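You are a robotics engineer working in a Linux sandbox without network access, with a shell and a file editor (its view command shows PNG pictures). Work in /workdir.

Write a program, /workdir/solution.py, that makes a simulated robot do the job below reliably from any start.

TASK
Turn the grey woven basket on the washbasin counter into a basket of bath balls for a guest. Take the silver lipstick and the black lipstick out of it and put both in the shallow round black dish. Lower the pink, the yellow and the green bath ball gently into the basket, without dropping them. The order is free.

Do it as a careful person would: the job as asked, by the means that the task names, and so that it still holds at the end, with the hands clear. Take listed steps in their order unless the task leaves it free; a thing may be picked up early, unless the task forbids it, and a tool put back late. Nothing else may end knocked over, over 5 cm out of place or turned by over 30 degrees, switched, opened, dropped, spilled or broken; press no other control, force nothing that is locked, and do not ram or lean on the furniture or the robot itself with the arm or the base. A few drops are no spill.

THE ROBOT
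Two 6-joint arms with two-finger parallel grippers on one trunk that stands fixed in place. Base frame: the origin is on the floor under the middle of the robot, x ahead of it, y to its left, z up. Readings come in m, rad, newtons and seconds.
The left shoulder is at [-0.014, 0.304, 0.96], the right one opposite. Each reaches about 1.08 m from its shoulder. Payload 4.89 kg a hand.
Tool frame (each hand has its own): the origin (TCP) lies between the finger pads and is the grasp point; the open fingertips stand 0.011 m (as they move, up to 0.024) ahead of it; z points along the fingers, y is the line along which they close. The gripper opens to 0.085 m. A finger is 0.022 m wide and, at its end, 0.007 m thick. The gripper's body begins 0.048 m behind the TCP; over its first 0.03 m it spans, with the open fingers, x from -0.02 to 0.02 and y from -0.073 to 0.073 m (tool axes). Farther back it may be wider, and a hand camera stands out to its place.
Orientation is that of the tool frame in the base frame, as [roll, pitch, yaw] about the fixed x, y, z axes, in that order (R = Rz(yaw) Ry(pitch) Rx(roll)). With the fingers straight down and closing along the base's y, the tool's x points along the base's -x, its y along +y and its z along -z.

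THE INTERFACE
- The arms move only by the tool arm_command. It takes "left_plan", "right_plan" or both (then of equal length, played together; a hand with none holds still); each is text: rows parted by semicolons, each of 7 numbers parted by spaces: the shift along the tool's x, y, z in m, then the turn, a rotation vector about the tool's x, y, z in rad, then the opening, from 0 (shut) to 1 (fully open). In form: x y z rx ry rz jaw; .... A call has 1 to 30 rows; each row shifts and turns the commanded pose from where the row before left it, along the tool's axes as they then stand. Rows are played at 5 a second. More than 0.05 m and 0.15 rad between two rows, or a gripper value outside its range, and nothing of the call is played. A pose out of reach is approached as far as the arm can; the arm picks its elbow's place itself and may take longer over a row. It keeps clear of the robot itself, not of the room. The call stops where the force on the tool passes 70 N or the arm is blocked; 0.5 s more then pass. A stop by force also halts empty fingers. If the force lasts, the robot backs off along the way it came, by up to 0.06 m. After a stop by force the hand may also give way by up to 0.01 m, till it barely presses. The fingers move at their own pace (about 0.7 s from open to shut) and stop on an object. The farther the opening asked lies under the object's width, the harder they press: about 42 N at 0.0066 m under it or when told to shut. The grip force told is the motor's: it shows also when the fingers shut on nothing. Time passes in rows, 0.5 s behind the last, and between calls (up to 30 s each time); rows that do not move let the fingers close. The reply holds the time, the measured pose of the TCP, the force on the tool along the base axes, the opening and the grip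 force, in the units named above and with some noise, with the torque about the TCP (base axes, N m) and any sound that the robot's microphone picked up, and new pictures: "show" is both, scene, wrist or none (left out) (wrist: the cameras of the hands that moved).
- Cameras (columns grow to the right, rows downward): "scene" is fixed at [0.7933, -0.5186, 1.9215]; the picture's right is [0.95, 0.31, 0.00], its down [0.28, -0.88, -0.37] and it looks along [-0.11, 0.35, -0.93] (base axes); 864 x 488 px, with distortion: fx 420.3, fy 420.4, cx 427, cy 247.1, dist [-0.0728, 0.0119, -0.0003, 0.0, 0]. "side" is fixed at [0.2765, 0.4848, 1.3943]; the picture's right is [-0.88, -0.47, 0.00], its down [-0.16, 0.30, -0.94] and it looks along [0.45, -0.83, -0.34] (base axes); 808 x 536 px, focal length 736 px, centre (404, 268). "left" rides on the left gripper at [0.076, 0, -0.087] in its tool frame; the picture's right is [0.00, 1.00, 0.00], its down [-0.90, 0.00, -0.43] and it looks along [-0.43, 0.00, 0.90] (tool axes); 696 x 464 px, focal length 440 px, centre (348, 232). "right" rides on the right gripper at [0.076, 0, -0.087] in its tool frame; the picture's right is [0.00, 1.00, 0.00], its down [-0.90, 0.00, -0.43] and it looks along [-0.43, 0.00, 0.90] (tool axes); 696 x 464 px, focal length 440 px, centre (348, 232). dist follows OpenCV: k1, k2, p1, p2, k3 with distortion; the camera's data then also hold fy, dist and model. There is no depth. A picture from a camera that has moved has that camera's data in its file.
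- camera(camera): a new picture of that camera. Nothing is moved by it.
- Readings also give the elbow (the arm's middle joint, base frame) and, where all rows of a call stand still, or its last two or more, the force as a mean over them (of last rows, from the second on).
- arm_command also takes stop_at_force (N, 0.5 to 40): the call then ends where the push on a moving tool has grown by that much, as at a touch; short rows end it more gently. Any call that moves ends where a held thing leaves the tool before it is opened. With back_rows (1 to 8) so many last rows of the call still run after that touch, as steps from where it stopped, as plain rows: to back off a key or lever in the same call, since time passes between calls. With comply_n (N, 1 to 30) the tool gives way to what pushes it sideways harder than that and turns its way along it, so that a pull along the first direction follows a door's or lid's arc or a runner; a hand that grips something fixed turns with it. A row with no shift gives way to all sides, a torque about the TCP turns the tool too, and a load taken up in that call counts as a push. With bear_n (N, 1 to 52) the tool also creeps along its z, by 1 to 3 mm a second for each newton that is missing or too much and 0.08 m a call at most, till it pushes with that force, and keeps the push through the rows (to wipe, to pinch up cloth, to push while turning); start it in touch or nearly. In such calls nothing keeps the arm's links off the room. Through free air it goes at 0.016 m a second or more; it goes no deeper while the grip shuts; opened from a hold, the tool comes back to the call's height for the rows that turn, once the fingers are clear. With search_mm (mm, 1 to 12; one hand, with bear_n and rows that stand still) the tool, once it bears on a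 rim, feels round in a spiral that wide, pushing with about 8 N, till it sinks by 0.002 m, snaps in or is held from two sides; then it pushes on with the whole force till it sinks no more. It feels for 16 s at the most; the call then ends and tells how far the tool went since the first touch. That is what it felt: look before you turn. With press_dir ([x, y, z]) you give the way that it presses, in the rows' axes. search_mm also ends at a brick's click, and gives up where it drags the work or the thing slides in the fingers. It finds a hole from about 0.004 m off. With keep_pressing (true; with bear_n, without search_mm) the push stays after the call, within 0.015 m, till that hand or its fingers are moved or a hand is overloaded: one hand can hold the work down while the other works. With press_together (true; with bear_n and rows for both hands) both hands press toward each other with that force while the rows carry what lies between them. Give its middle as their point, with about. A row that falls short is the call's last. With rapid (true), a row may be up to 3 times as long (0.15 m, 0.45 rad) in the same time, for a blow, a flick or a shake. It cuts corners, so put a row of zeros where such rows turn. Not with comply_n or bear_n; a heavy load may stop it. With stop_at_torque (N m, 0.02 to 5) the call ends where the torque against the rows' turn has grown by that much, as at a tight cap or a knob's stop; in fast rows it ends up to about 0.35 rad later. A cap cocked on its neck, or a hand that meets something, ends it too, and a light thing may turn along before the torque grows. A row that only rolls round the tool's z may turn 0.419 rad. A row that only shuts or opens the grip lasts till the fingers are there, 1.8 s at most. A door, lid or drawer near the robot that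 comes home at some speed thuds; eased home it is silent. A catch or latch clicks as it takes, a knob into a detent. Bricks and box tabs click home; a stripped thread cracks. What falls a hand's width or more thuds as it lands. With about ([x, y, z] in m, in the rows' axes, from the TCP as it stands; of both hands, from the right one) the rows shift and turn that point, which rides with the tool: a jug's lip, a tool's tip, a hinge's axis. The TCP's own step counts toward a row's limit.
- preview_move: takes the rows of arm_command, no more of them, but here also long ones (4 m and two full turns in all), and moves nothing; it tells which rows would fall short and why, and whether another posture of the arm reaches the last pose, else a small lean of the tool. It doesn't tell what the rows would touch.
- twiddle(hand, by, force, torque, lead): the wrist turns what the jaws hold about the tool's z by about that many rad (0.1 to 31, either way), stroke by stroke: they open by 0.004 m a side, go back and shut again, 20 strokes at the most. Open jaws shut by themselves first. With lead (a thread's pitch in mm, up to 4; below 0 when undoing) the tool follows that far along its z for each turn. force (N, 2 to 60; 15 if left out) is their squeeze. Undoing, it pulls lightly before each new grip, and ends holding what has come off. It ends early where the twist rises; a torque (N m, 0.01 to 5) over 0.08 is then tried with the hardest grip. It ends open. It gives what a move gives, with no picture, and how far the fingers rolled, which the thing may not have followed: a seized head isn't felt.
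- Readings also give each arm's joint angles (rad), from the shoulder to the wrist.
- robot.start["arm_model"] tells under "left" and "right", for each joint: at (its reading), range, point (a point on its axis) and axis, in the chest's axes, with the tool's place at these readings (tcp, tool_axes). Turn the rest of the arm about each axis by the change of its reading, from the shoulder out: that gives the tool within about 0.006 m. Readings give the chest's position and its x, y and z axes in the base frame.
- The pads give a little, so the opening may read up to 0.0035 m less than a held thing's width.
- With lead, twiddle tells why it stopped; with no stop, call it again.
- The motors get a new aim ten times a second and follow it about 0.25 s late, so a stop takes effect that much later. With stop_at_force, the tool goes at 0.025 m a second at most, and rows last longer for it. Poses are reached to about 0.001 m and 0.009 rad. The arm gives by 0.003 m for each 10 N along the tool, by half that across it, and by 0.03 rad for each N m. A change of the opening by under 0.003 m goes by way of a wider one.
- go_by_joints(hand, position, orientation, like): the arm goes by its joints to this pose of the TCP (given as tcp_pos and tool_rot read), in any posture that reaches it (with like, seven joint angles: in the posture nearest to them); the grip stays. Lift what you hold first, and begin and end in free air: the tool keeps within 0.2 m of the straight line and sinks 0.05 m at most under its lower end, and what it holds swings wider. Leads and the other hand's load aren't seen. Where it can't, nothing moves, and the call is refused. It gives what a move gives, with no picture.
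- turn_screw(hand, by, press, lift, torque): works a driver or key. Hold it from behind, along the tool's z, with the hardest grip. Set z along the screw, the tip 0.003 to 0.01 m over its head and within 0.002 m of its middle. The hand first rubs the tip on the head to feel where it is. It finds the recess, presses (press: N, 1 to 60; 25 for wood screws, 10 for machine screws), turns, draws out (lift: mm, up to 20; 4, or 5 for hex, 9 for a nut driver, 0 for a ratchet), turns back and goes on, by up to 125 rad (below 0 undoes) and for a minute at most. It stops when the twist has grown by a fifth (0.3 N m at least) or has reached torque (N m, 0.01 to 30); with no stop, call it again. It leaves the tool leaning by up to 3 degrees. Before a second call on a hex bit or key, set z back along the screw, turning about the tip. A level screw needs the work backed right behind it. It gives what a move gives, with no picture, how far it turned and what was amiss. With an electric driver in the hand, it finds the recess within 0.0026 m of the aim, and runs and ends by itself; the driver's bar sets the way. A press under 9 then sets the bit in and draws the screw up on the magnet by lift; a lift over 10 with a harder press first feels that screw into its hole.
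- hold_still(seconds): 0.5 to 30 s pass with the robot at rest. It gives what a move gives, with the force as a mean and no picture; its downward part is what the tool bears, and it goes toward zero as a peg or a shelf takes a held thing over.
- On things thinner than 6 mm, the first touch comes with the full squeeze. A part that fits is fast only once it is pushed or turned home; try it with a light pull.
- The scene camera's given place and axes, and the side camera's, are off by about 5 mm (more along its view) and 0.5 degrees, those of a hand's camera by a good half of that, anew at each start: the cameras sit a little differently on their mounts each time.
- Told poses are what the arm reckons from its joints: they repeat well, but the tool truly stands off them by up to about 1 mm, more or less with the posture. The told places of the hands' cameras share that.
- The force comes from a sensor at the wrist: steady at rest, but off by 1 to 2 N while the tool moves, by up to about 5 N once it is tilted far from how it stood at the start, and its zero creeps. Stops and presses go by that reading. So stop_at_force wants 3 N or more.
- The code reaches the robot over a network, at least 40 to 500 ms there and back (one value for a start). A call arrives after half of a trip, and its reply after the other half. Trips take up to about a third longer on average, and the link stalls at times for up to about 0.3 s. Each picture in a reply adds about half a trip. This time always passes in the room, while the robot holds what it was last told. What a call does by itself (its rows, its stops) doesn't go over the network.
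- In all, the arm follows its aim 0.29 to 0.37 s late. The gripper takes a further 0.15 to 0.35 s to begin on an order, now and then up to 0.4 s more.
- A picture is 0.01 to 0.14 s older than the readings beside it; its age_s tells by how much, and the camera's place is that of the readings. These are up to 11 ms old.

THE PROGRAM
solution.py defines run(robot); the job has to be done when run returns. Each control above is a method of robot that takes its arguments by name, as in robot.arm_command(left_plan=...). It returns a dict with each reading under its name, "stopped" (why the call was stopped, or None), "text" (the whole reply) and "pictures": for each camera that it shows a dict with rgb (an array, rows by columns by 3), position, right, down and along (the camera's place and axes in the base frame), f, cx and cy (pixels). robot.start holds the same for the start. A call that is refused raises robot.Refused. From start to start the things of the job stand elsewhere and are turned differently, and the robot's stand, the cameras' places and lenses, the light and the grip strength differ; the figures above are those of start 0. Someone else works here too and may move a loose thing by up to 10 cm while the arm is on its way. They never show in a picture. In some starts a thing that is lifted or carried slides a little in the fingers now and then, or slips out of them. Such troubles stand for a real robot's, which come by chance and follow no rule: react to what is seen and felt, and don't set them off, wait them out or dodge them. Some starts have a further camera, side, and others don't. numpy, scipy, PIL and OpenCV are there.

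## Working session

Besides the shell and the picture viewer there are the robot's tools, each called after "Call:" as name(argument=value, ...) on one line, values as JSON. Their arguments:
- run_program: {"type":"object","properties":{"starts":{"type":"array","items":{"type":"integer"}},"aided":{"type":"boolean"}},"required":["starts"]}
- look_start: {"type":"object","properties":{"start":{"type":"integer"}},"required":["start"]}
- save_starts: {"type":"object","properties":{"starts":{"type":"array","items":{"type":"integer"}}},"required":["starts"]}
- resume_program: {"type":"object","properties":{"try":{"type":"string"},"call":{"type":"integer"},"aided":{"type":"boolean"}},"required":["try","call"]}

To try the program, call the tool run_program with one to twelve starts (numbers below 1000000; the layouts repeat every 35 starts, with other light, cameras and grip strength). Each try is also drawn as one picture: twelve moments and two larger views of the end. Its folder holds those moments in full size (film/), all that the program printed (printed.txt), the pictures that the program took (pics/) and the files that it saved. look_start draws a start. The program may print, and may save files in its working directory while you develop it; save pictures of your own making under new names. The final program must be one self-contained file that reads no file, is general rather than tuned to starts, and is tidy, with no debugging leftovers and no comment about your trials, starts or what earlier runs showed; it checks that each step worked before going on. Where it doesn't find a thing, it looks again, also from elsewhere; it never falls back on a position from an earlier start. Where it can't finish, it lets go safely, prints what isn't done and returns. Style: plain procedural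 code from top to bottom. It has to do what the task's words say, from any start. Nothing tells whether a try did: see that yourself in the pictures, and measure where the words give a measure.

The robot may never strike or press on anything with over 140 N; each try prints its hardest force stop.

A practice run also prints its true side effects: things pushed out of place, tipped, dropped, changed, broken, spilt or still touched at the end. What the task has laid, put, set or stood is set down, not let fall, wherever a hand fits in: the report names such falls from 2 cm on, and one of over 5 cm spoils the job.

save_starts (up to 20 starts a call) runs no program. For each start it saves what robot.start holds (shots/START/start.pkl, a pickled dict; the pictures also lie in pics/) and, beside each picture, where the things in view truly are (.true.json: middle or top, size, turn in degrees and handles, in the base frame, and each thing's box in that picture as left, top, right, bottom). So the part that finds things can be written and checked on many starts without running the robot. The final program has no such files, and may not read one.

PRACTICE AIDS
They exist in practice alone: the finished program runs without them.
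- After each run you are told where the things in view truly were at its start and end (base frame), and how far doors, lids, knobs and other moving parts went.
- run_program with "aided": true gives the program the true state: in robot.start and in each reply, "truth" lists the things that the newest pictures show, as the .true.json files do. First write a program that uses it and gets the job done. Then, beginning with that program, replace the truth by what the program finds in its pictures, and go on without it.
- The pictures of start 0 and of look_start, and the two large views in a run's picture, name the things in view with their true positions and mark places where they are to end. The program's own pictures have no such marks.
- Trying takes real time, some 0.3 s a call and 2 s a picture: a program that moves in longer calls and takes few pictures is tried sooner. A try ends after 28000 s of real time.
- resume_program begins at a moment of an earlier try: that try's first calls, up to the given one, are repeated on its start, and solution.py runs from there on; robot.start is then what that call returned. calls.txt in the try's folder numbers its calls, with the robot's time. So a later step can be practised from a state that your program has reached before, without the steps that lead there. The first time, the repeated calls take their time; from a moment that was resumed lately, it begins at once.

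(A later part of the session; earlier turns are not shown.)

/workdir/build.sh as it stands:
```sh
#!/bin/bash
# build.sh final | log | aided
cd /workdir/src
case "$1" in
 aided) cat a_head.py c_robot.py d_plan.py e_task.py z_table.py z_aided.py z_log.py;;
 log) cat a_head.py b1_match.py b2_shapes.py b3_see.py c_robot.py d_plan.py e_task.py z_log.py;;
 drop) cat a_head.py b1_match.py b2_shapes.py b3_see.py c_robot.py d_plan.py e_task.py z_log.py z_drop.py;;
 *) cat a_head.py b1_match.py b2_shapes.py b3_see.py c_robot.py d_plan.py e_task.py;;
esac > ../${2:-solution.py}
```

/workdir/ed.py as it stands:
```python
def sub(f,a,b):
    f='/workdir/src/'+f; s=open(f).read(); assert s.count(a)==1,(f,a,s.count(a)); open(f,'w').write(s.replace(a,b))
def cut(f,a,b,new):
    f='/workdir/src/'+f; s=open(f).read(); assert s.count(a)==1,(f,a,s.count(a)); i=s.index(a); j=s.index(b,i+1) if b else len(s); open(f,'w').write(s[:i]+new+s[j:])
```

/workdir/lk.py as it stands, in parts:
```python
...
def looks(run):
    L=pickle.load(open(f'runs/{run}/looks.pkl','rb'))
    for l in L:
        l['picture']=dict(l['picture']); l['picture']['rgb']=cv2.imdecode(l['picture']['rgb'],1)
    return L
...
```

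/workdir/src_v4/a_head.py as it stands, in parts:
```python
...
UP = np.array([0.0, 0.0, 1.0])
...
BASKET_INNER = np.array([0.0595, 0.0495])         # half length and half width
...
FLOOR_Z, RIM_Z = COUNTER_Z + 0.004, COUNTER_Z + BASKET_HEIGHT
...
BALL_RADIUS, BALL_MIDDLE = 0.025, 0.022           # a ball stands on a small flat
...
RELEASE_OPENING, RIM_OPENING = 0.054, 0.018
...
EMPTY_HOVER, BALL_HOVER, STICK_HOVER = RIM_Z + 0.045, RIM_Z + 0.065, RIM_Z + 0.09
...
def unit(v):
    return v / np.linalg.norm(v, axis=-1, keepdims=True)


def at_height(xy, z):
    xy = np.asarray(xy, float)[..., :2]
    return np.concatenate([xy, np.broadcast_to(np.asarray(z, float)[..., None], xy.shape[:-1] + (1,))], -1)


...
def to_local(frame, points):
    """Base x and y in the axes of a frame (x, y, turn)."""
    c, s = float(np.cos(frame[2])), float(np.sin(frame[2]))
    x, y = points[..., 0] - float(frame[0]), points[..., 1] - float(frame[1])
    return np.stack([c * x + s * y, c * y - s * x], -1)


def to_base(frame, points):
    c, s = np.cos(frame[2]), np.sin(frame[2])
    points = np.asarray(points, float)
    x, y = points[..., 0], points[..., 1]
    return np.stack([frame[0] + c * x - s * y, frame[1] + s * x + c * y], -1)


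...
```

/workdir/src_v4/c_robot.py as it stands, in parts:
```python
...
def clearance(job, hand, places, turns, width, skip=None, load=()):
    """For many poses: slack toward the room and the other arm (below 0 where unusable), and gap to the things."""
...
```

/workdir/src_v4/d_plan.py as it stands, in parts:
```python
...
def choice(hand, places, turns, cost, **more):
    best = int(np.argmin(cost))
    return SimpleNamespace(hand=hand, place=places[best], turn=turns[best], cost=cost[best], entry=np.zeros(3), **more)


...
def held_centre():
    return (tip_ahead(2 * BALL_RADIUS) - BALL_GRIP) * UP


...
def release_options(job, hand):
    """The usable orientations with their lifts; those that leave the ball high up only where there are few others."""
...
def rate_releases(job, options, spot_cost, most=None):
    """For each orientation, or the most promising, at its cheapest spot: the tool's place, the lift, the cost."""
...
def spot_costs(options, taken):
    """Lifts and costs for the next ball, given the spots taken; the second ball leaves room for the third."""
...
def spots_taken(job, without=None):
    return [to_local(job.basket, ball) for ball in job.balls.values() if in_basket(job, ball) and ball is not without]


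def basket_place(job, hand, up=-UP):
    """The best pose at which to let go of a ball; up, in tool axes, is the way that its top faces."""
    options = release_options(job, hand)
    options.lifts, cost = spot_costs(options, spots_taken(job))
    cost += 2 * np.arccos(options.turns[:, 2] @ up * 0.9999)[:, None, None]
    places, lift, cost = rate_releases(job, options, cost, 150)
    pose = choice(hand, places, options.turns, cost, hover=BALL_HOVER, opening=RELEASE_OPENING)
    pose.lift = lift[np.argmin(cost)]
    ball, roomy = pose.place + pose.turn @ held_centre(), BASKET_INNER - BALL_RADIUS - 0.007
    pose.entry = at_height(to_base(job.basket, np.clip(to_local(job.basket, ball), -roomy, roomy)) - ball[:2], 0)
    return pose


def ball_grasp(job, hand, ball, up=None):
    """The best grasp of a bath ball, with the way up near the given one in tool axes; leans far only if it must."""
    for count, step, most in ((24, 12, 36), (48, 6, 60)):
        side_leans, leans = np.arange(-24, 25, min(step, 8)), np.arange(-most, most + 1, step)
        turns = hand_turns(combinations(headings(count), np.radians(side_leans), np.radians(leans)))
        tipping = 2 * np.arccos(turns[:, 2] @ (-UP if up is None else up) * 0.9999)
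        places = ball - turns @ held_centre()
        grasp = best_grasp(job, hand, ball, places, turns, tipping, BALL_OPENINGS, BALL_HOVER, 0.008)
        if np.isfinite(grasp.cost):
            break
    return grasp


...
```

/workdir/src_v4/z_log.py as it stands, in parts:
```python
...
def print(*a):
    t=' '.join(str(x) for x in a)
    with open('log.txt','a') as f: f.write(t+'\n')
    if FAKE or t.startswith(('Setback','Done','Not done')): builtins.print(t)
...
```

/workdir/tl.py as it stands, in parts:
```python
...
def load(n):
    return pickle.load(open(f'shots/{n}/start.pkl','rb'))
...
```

```bash
cd /workdir && cat > e1.py <<'EOF'
from ed import *
cut('d_plan.py','def basket_place(','def ball_grasp(','''def entry_shifts(job, balls, axes):
    """Sideways shifts that take balls clear past the basket's rim; where its axis is tilted, a ball reaches farther."""
    tilts = np.abs(to_local((0, 0, job.basket[2]), axes))
    roomy = BASKET_INNER - BALL_RADIUS * (tilts + np.sqrt(1 - tilts ** 2)) - 0.006
    return at_height(to_base(job.basket, np.clip(to_local(job.basket, balls), -roomy, roomy)) - balls[:, :2], 0)


def basket_place(job, hand, up=-UP):
    """The best pose at which to let go of a ball; up, in tool axes, is the way that its top faces."""
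    options = release_options(job, hand)
    options.lifts, cost = spot_costs(options, spots_taken(job))
    cost += 2 * np.arccos(options.turns[:, 2] @ up * 0.9999)[:, None, None]
    places, lift, cost = rate_releases(job, options, cost, 150)
    entries = entry_shifts(job, places + options.turns @ held_centre(), options.turns @ unit(up * (1, 0, 1)))
    rows = np.isfinite(cost)
    for height in (RIM_Z, BALL_HOVER):
        slack = clearance(job, hand, at_height(places + entries, height)[rows], options.turns[rows], RELEASE_OPENING)[0]
        cost[rows] += 400 * np.maximum(-slack, 0)
    pose = choice(hand, places, options.turns, cost, hover=BALL_HOVER, opening=RELEASE_OPENING)
    pose.lift, pose.entry = lift[np.argmin(cost)], entries[np.argmin(cost)]
    return pose


''')
EOF
python e1.py && cat > t_entry2.py <<'EOF'
import glob,re,sys,pickle,importlib,numpy as np,lk
from types import SimpleNamespace
def mod(d):
    g={}; exec(''.join(open(f'{d}/{f}.py').read() for f in 'a_head b1_match b2_shapes b3_see c_robot d_plan e_task'.split()),g); return SimpleNamespace(**g)
O,N=mod('src_v4'),mod('src')
np.set_printoptions(precision=1,suppress=True)
def margin(M,job,p):
    a=p.turn@M.unit(job.load.up*(1,0,1)); t=np.abs(M.to_local((0,0,job.basket[2]),a))
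    return (M.BASKET_INNER-25e-3*np.sqrt(1-t**2)-23.5e-3*t-np.abs(M.to_local(job.basket,p.place+p.entry+p.turn@M.held_centre()))).min()*1e3
def room(M,job,p):
    s=min(M.clearance(job,p.hand,M.at_height(p.place+p.entry,h)[None],p.turn[None],.054)[0][0] for h in(M.RIM_Z,.97,M.BALL_HOVER))
    z=M.RIM_Z-.006-(p.turn@M.held_centre())[2]; a=M.at_height(p.place+p.entry,z); b=p.place+max(M.RIM_Z-M.FLOOR_Z-M.BALL_MIDDLE-p.lift-.03,.004)*M.UP
    way=np.vstack([np.linspace(a+.03*M.UP,a,7),np.linspace(a,b,7)])
    g=M.clearance(job,p.hand,way,np.tile(p.turn,(14,1,1)),.05)[1].min()
    return s*1e3,g*1e3
for f in sorted(glob.glob('runs/*/log.txt')):
    run=f[5:-8]
    if int(run[:3])<31: continue
    L=pickle.load(open(f'runs/{run}/looks.pkl','rb')); seen=set()
    for i,l in enumerate(L):
        job=SimpleNamespace(**pickle.loads(l['state'])); job.reading=l['reading']
        if not(job.load and job.load.colour) or job.load.colour in seen or job.basket is None: continue
        seen.add(job.load.colour); job.failed_poses=[]
        o,n=(M.basket_place(job,job.hand,job.load.up) for M in(O,N))
        print(run[4:],len(N.spots_taken(job)),'old: lift %.0f entry %.0f margin %.1f slack %.0f gap %.1f'%(o.lift*1e3,np.linalg.norm(o.entry)*1e3,margin(O,job,o),*room(O,job,o)),'| new: lift %.0f entry %.0f margin %.1f slack %.0f gap %.1f'%(n.lift*1e3,np.linalg.norm(n.entry)*1e3,margin(N,job,n),*room(N,job,n)),'' if np.allclose(o.place,n.place) else 'OTHER POSE',flush=True)
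EOF
timeout 560 python t_entry2.py
```

```text
start1008 0 old: lift 21 entry 0 margin 6.8 slack 0 gap 3.8 | new: lift 21 entry 0 margin 6.8 slack 0 gap 3.8 
start1008 1 old: lift 22 entry 5 margin 3.3 slack 70 gap 3.4 | new: lift 22 entry 7 margin 6.3 slack 70 gap 3.4 
start1008 2 old: lift 38 entry 0 margin 14.2 slack 36 gap 2.4 | new: lift 38 entry 0 margin 14.2 slack 36 gap 2.4 
start2128 0 old: lift 21 entry 0 margin 9.2 slack 10 gap 3.8 | new: lift 21 entry 0 margin 9.2 slack 10 gap 3.8 
start2128 1 old: lift 34 entry 0 margin 11.8 slack 12 gap 3.0 | new: lift 34 entry 0 margin 11.8 slack 12 gap 3.0 
start2128 2 old: lift 16 entry 4 margin 1.8 slack 80 gap 3.1 | new: lift 16 entry 9 margin 6.4 slack 80 gap 3.1 
start3503 0 old: lift 0 entry 0 margin 24.5 slack 62 gap 11.1 | new: lift 0 entry 0 margin 24.5 slack 62 gap 11.1 
start3503 1 old: lift 10 entry 0 margin 6.6 slack 25 gap 5.5 | new: lift 10 entry 0 margin 6.6 slack 25 gap 5.5 
start3503 2 old: lift 17 entry 5 margin 7.0 slack 59 gap 8.0 | new: lift 17 entry 4 margin 6.0 slack 59 gap 8.0 
start3510 0 old: lift 0 entry 0 margin 24.5 slack 53 gap 11.1 | new: lift 0 entry 0 margin 24.5 slack 53 gap 11.1 
start3510 1 old: lift 10 entry 0 margin 6.6 slack 18 gap 5.5 | new: lift 10 entry 0 margin 6.6 slack 18 gap 5.5 
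start3510 2 old: lift 15 entry 4 margin -2.0 slack 49 gap 6.6 | new: lift 15 entry 13 margin 6.9 slack 49 gap 6.6 
start3528 0 old: lift 21 entry 0 margin 9.2 slack 6 gap 3.8 | new: lift 21 entry 0 margin 9.2 slack 6 gap 3.8 
start3528 1 old: lift 17 entry 0 margin 10.2 slack 12 gap 4.0 | new: lift 17 entry 0 margin 10.2 slack 12 gap 4.0 
start3528 2 old: lift 22 entry 5 margin 1.2 slack 23 gap 5.5 | new: lift 22 entry 10 margin 6.4 slack 24 gap 5.5 
start3531 0 old: lift 0 entry 0 margin 24.5 slack 86 gap 11.1 | new: lift 0 entry 0 margin 24.5 slack 86 gap 11.1 
start3531 1 old: lift 10 entry 0 margin 6.6 slack 79 gap 5.5 | new: lift 10 entry 0 margin 6.6 slack 79 gap 5.5 
start3531 2 old: lift 15 entry 4 margin -2.0 slack 62 gap 6.6 | new: lift 15 entry 13 margin 6.9 slack 60 gap 6.6 
start3533 0 old: lift 0 entry 0 margin 24.5 slack 49 gap 11.1 | new: lift 0 entry 0 margin 24.5 slack 49 gap 11.1 
start3533 1 old: lift 14 entry 0 margin 5.8 slack 61 gap 3.4 | new: lift 14 entry 1 margin 6.1 slack 60 gap 3.4 
start3533 2 old: lift 18 entry 0 margin 2.1 slack 86 gap 3.9 | new: lift 18 entry 5 margin 6.7 slack 81 gap 3.9 
start3563 0 old: lift 21 entry 0 margin 9.2 slack 5 gap 3.8 | new: lift 21 entry 0 margin 9.2 slack 5 gap 3.8 
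start3563 1 old: lift 22 entry 0 margin 22.5 slack 55 gap 5.8 | new: lift 22 entry 0 margin 22.5 slack 55 gap 5.8 
start3563 2 old: lift 19 entry 4 margin 2.2 slack 90 gap 2.6 | new: lift 19 entry 9 margin 6.3 slack 91 gap 2.6 
start3598 0 old: lift 17 entry 0 margin 7.8 slack 1 gap 4.0 | new: lift 17 entry 0 margin 7.8 slack 1 gap 4.0 
start3598 1 old: lift 23 entry 0 margin 16.3 slack 75 gap 5.2 | new: lift 23 entry 0 margin 16.3 slack 75 gap 5.2 
start3598 2 old: lift 38 entry 5 margin 6.7 slack 64 gap 4.0 | new: lift 38 entry 4 margin 6.0 slack 65 gap 4.0 
start3633 0 old: lift 21 entry 0 margin 9.2 slack 3 gap 3.8 | new: lift 21 entry 0 margin 9.2 slack 3 gap 3.8 
start3633 1 old: lift 28 entry 0 margin 1.4 slack 3 gap 3.1 | new: lift 28 entry 6 margin 6.4 slack 3 gap 3.1 
start3633 2 old: lift 19 entry 4 margin 2.2 slack 70 gap 2.6 | new: lift 19 entry 9 margin 6.3 slack 68 gap 2.6 
start3668 0 old: lift 21 entry 0 margin 9.2 slack 3 gap 3.8 | new: lift 21 entry 0 margin 9.2 slack 3 gap 3.8 
start3668 1 old: lift 17 entry 0 margin 10.2 slack 9 gap 4.0 | new: lift 17 entry 0 margin 10.2 slack 9 gap 4.0 
start3668 2 old: lift 22 entry 5 margin 3.0 slack 15 gap 2.7 | new: lift 22 entry 8 margin 6.3 slack 12 gap 2.7 
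start3703 0 old: lift 21 entry 0 margin 9.2 slack 4 gap 3.8 | new: lift 21 entry 0 margin 9.2 slack 4 gap 3.8 
start3703 1 old: lift 30 entry 0 margin 22.5 slack 65 gap 2.9 | new: lift 30 entry 0 margin 22.5 slack 65 gap 2.9 
start3703 2 old: lift 18 entry 4 margin 0.3 slack 83 gap 4.1 | new: lift 18 entry 11 margin 6.5 slack 83 gap 4.1 
start1008 0 old: lift 21 entry 0 margin 9.2 slack 5 gap 3.8 | new: lift 21 entry 0 margin 9.2 slack 5 gap 3.8 
start1008 1 old: lift 30 entry 0 margin 22.5 slack 32 gap 2.9 | new: lift 30 entry 0 margin 22.5 slack 32 gap 2.9 
start1008 2 old: lift 28 entry 0 margin 3.3 slack 67 gap 3.0 | new: lift 28 entry 3 margin 6.6 slack 69 gap 3.0 
start3528 0 old: lift 21 entry 0 margin 9.2 slack 6 gap 3.8 | new: lift 21 entry 0 margin 9.2 slack 6 gap 3.8 
start3528 1 old: lift 23 entry 4 margin 6.3 slack 48 gap 3.4 | new: lift 23 entry 4 margin 6.0 slack 48 gap 3.4 
start3528 2 old: lift 28 entry 0 margin -2.0 slack 34 gap 4.6 | new: lift 28 entry 9 margin 6.9 slack 39 gap 4.6 
start3533 0 old: lift 0 entry 0 margin 24.5 slack 48 gap 11.1 | new: lift 0 entry 0 margin 24.5 slack 48 gap 11.1 
start3533 1 old: lift 14 entry 1 margin 5.8 slack 59 gap 3.4 | new: lift 14 entry 1 margin 6.1 slack 59 gap 3.4 
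start3533 2 old: lift 18 entry 0 margin 2.1 slack 81 gap 3.9 | new: lift 18 entry 5 margin 6.7 slack 76 gap 3.9 
start3598 0 old: lift 21 entry 0 margin 9.2 slack 2 gap 3.8 | new: lift 21 entry 0 margin 9.2 slack 2 gap 3.8 
start3598 1 old: lift 22 entry 5 margin 3.9 slack 71 gap 5.0 | new: lift 22 entry 7 margin 6.2 slack 71 gap 5.0 
start3598 2 old: lift 38 entry 5 margin -0.2 slack 26 gap 3.0 | new: lift 38 entry 11 margin 6.6 slack 19 gap 3.0 
start3668 0 old: lift 21 entry 0 margin 9.2 slack 2 gap 3.8 | new: lift 21 entry 0 margin 9.2 slack 2 gap 3.8 
start3668 1 old: lift 24 entry 0 margin 7.4 slack 25 gap 2.6 | new: lift 24 entry 0 margin 7.4 slack 25 gap 2.6 
start3668 2 old: lift 18 entry 4 margin -0.5 slack 52 gap 4.1 | new: lift 18 entry 12 margin 6.6 slack 48 gap 4.1 
start60 0 old: lift 0 entry 0 margin 24.5 slack 29 gap 11.1 | new: lift 0 entry 0 margin 24.5 slack 29 gap 11.1 
start60 1 old: lift 10 entry 0 margin 6.6 slack 33 gap 5.5 | new: lift 10 entry 0 margin 6.6 slack 33 gap 5.5 
start60 2 old: lift 16 entry 5 margin -0.4 slack 38 gap 8.0 | new: lift 16 entry 12 margin 6.6 slack 45 gap 8.0 
start3503 0 old: lift 0 entry 0 margin 24.5 slack 63 gap 11.1 | new: lift 0 entry 0 margin 24.5 slack 63 gap 11.1 
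start3503 1 old: lift 12 entry 3 margin 4.7 slack 68 gap 1.8 | new: lift 12 entry 4 margin 6.2 slack 68 gap 1.8 
start3503 2 old: lift 18 entry 4 margin 6.0 slack 38 gap 3.6 | new: lift 18 entry 5 margin 6.1 slack 38 gap 3.6 
start3510 0 old: lift 0 entry 0 margin 24.5 slack 54 gap 11.1 | new: lift 0 entry 0 margin 24.5 slack 54 gap 11.1 
start3510 1 old: lift 10 entry 0 margin 3.9 slack 57 gap 5.5 | new: lift 10 entry 3 margin 6.5 slack 57 gap 5.5 
start3510 2 old: lift 15 entry 4 margin -0.1 slack 31 gap 3.5 | new: lift 15 entry 11 margin 6.6 slack 31 gap 3.5 
start3533 0 old: lift 0 entry 0 margin 24.5 slack 50 gap 11.1 | new: lift 0 entry 0 margin 24.5 slack 50 gap 11.1 
start3533 1 old: lift 12 entry 3 margin 4.7 slack 70 gap 1.8 | new: lift 12 entry 4 margin 6.2 slack 72 gap 1.8 
start3533 2 old: lift 11 entry 0 margin 1.3 slack 95 gap 3.9 | new: lift 11 entry 6 margin 6.9 slack 101 gap 3.9 
start3563 0 old: lift 21 entry 0 margin 12.2 slack 6 gap 3.8 | new: lift 21 entry 0 margin 12.2 slack 6 gap 3.8 
start3563 1 old: lift 17 entry 0 margin 7.8 slack 9 gap 4.0 | new: lift 17 entry 0 margin 7.8 slack 9 gap 4.0 
start3563 2 old: lift 15 entry 4 margin -2.1 slack 105 gap 5.7 | new: lift 15 entry 14 margin 6.9 slack 106 gap 5.7 
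start3598 0 old: lift 21 entry 0 margin 9.2 slack 2 gap 3.8 | new: lift 21 entry 0 margin 9.2 slack 2 gap 3.8 
start3598 1 old: lift 30 entry 0 margin 22.5 slack 49 gap 2.9 | new: lift 30 entry 0 margin 22.5 slack 49 gap 2.9 
start3598 2 old: lift 19 entry 4 margin 4.0 slack 18 gap 2.6 | new: lift 19 entry 7 margin 6.2 slack 18 gap 2.6 
start64 0 old: lift 0 entry 0 margin 24.5 slack 51 gap 11.1 | new: lift 0 entry 0 margin 24.5 slack 51 gap 11.1 
start64 1 old: lift 11 entry 0 margin 6.6 slack 50 gap 3.9 | new: lift 11 entry 0 margin 6.6 slack 50 gap 3.9 
start64 2 old: lift 33 entry 0 margin 5.9 slack 28 gap 2.3 | new: lift 33 entry 0 margin 6.3 slack 28 gap 2.3 
start7011 0 old: lift 0 entry 0 margin 24.5 slack 56 gap 11.1 | new: lift 0 entry 0 margin 24.5 slack 56 gap 11.1 
start7011 1 old: lift 11 entry 0 margin 6.6 slack 20 gap 3.9 | new: lift 11 entry 0 margin 6.6 slack 20 gap 3.9 
start7011 2 old: lift 16 entry 4 margin -0.4 slack 53 gap 6.6 | new: lift 16 entry 12 margin 6.6 slack 55 gap 6.6 
start89 0 old: lift 0 entry 0 margin 24.5 slack 57 gap 11.1 | new: lift 0 entry 0 margin 24.5 slack 57 gap 11.1 
start89 1 old: lift 11 entry 0 margin 6.6 slack 61 gap 3.9 | new: lift 11 entry 0 margin 6.6 slack 61 gap 3.9 
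start89 2 old: lift 16 entry 5 margin -0.1 slack 41 gap 3.5 | new: lift 16 entry 11 margin 6.6 slack 40 gap 3.5 
```

```bash
cd /workdir && cat > e1.py <<'EOF'
from ed import *
sub('d_plan.py','''    tilts = np.abs(to_local((0, 0, job.basket[2]), axes))
    roomy = BASKET_INNER - BALL_RADIUS * (tilts + np.sqrt(1 - tilts ** 2)) - 0.006
''','''    tilts = np.arcsin(np.abs(to_local((0, 0, job.basket[2]), axes)) * 0.9999)
    roomy = BASKET_INNER - BALL_RADIUS * (np.sin(tilts) + np.cos(tilts)) - 0.006
''')
EOF
python e1.py && diff -r src_v4 src; awk 'length>120{print FILENAME": "FNR}' src/[a-e]*.py; ./build.sh aided fake_sol.py && (OMP_NUM_THREADS=1 OPENBLAS_NUM_THREADS=1 python fake.py $(seq 0 2 34) > /tmp/fa.txt 2>&1 & OMP_NUM_THREADS=1 OPENBLAS_NUM_THREADS=1 python fake.py $(seq 1 2 33) > /tmp/fb.txt 2>&1; wait); sort -n /tmp/fa.txt /tmp/fb.txt | cut -c1-170
```

```text
diff -r src_v4/d_plan.py src/d_plan.py
258a259,265
> def entry_shifts(job, balls, axes):
>     """Sideways shifts that take balls clear past the basket's rim; where its axis is tilted, a ball reaches farther."""
>     tilts = np.arcsin(np.abs(to_local((0, 0, job.basket[2]), axes)) * 0.9999)
>     roomy = BASKET_INNER - BALL_RADIUS * (np.sin(tilts) + np.cos(tilts)) - 0.006
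>     return at_height(to_base(job.basket, np.clip(to_local(job.basket, balls), -roomy, roomy)) - balls[:, :2], 0)
> 
> 
264a272,276
>     entries = entry_shifts(job, places + options.turns @ held_centre(), options.turns @ unit(up * (1, 0, 1)))
>     rows = np.isfinite(cost)
>     for height in (RIM_Z, BALL_HOVER):
>         slack = clearance(job, hand, at_height(places + entries, height)[rows], options.turns[rows], RELEASE_OPENING)[0]
>         cost[rows] += 400 * np.maximum(-slack, 0)
266,268c278
<     pose.lift = lift[np.argmin(cost)]
<     ball, roomy = pose.place + pose.turn @ held_centre(), BASKET_INNER - BALL_RADIUS - 0.007
<     pose.entry = at_height(to_base(job.basket, np.clip(to_local(job.basket, ball), -roomy, roomy)) - ball[:2], 0)
---
>     pose.lift, pose.entry = lift[np.argmin(cost)], entries[np.argmin(cost)]
0 cpu 16 sim 172 {'right'} falls [0, 0, 0, 8, 14] [] Done: the lipsticks are in the dish, the balls in the basket.
1 cpu 17 sim 169 {'right'} falls [0, 0, 0, 8, 14] [] Done: the lipsticks are in the dish, the balls in the basket.
2 cpu 14 sim 175 {'right'} falls [0, 0, 0, 8, 14] [] Done: the lipsticks are in the dish, the balls in the basket.
3 cpu 18 sim 224 {'right'} falls [0, 0, 0, 0, 11, 9] [] Done: the lipsticks are in the dish, the balls in the basket.
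4 cpu 18 sim 180 {'right'} falls [0, 0, 0, 9, 14] [] Done: the lipsticks are in the dish, the balls in the basket.
5 cpu 14 sim 169 {'right'} falls [0, 0, 0, 8, 13] [] Done: the lipsticks are in the dish, the balls in the basket.
6 cpu 13 sim 168 {'right'} falls [0, 0, 0, 8, 14] [] Done: the lipsticks are in the dish, the balls in the basket.
7 cpu 15 sim 159 {'right'} falls [0, 0, 0, 9, 14] [] Done: the lipsticks are in the dish, the balls in the basket.
8 cpu 14 sim 167 {'right'} falls [0, 0, 0, 8, 14] [] Done: the lipsticks are in the dish, the balls in the basket.
9 cpu 14 sim 170 {'right'} falls [0, 0, 0, 8, 14] [] Done: the lipsticks are in the dish, the balls in the basket.
10 cpu 13 sim 193 {'right'} falls [0, 0, 0, 0, 9, 14] [] Done: the lipsticks are in the dish, the balls in the basket.
11 cpu 16 sim 166 {'right'} falls [0, 0, 0, 8, 14] [] Done: the lipsticks are in the dish, the balls in the basket.
12 cpu 14 sim 164 {'right'} falls [0, 0, 0, 8, 14] [] Done: the lipsticks are in the dish, the balls in the basket.
13 cpu 13 sim 166 {'right'} falls [0, 0, 0, 8, 14] [] Done: the lipsticks are in the dish, the balls in the basket.
14 cpu 15 sim 168 {'right'} falls [0, 0, 0, 8, 14] [] Done: the lipsticks are in the dish, the balls in the basket.
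15 cpu 15 sim 175 {'right'} falls [0, 0, 0, 9, 14] [] Done: the lipsticks are in the dish, the balls in the basket.
16 cpu 14 sim 170 {'right'} falls [0, 0, 0, 8, 14] [] Done: the lipsticks are in the dish, the balls in the basket.
17 cpu 14 sim 171 {'right'} falls [0, 0, 0, 8, 14] [] Done: the lipsticks are in the dish, the balls in the basket.
18 cpu 13 sim 168 {'right'} falls [0, 0, 0, 8, 14] [] Done: the lipsticks are in the dish, the balls in the basket.
19 cpu 14 sim 168 {'right'} falls [0, 0, 0, 8, 14] [] Done: the lipsticks are in the dish, the balls in the basket.
20 cpu 12 sim 172 {'right'} falls [0, 0, 0, 9, 14] [] Done: the lipsticks are in the dish, the balls in the basket.
21 cpu 14 sim 173 {'right'} falls [0, 0, 0, 8, 14] [] Done: the lipsticks are in the dish, the balls in the basket.
22 cpu 14 sim 178 {'right'} falls [0, 0, 0, 8, 14] [] Done: the lipsticks are in the dish, the balls in the basket.
23 cpu 12 sim 161 {'right'} falls [0, 0, 0, 8, 14] [] Done: the lipsticks are in the dish, the balls in the basket.
24 cpu 13 sim 181 {'right'} falls [0, 0, 0, 8, 14] [] Done: the lipsticks are in the dish, the balls in the basket.
25 cpu 13 sim 176 {'right'} falls [0, 0, 0, 8, 14] [] Done: the lipsticks are in the dish, the balls in the basket.
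26 cpu 16 sim 173 {'right'} falls [0, 0, 0, 6, 8] [] Done: the lipsticks are in the dish, the balls in the basket.
27 cpu 15 sim 162 {'right'} falls [0, 0, 0, 9, 14] [] Done: the lipsticks are in the dish, the balls in the basket.
28 cpu 35 sim 267 {'right', 'left'} falls [0, 0, 0, 20, 23, 14] [] Done: the lipsticks are in the dish, the balls in the basket.
29 cpu 15 sim 168 {'right'} falls [0, 0, 0, 8, 14] [] Done: the lipsticks are in the dish, the balls in the basket.
30 cpu 15 sim 161 {'right'} falls [0, 0, 0, 8, 14] [] Done: the lipsticks are in the dish, the balls in the basket.
31 cpu 14 sim 198 {'right'} falls [0, 0, 0, 0, 8, 14] [] Done: the lipsticks are in the dish, the balls in the basket.
32 cpu 15 sim 168 {'right'} falls [0, 0, 0, 8, 14] [] Done: the lipsticks are in the dish, the balls in the basket.
33 cpu 23 sim 249 {'right'} falls [0, 0, 0, 0, 11, 8] [] Done: the lipsticks are in the dish, the balls in the basket.
34 cpu 15 sim 166 {'right'} falls [0, 0, 0, 8, 14] [] Done: the lipsticks are in the dish, the balls in the basket.
```

```bash
cd /workdir && ./build.sh final && cp solution.py final_v5.py && md5sum solution.py && python -m pyflakes solution.py 2>&1 | head; grep -nE "open\(|truth|pickle|imwrite" solution.py
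```

```text
476711cd4c4e44bd210c5e0bb1584018  solution.py
python3.13: No module named pyflakes
```

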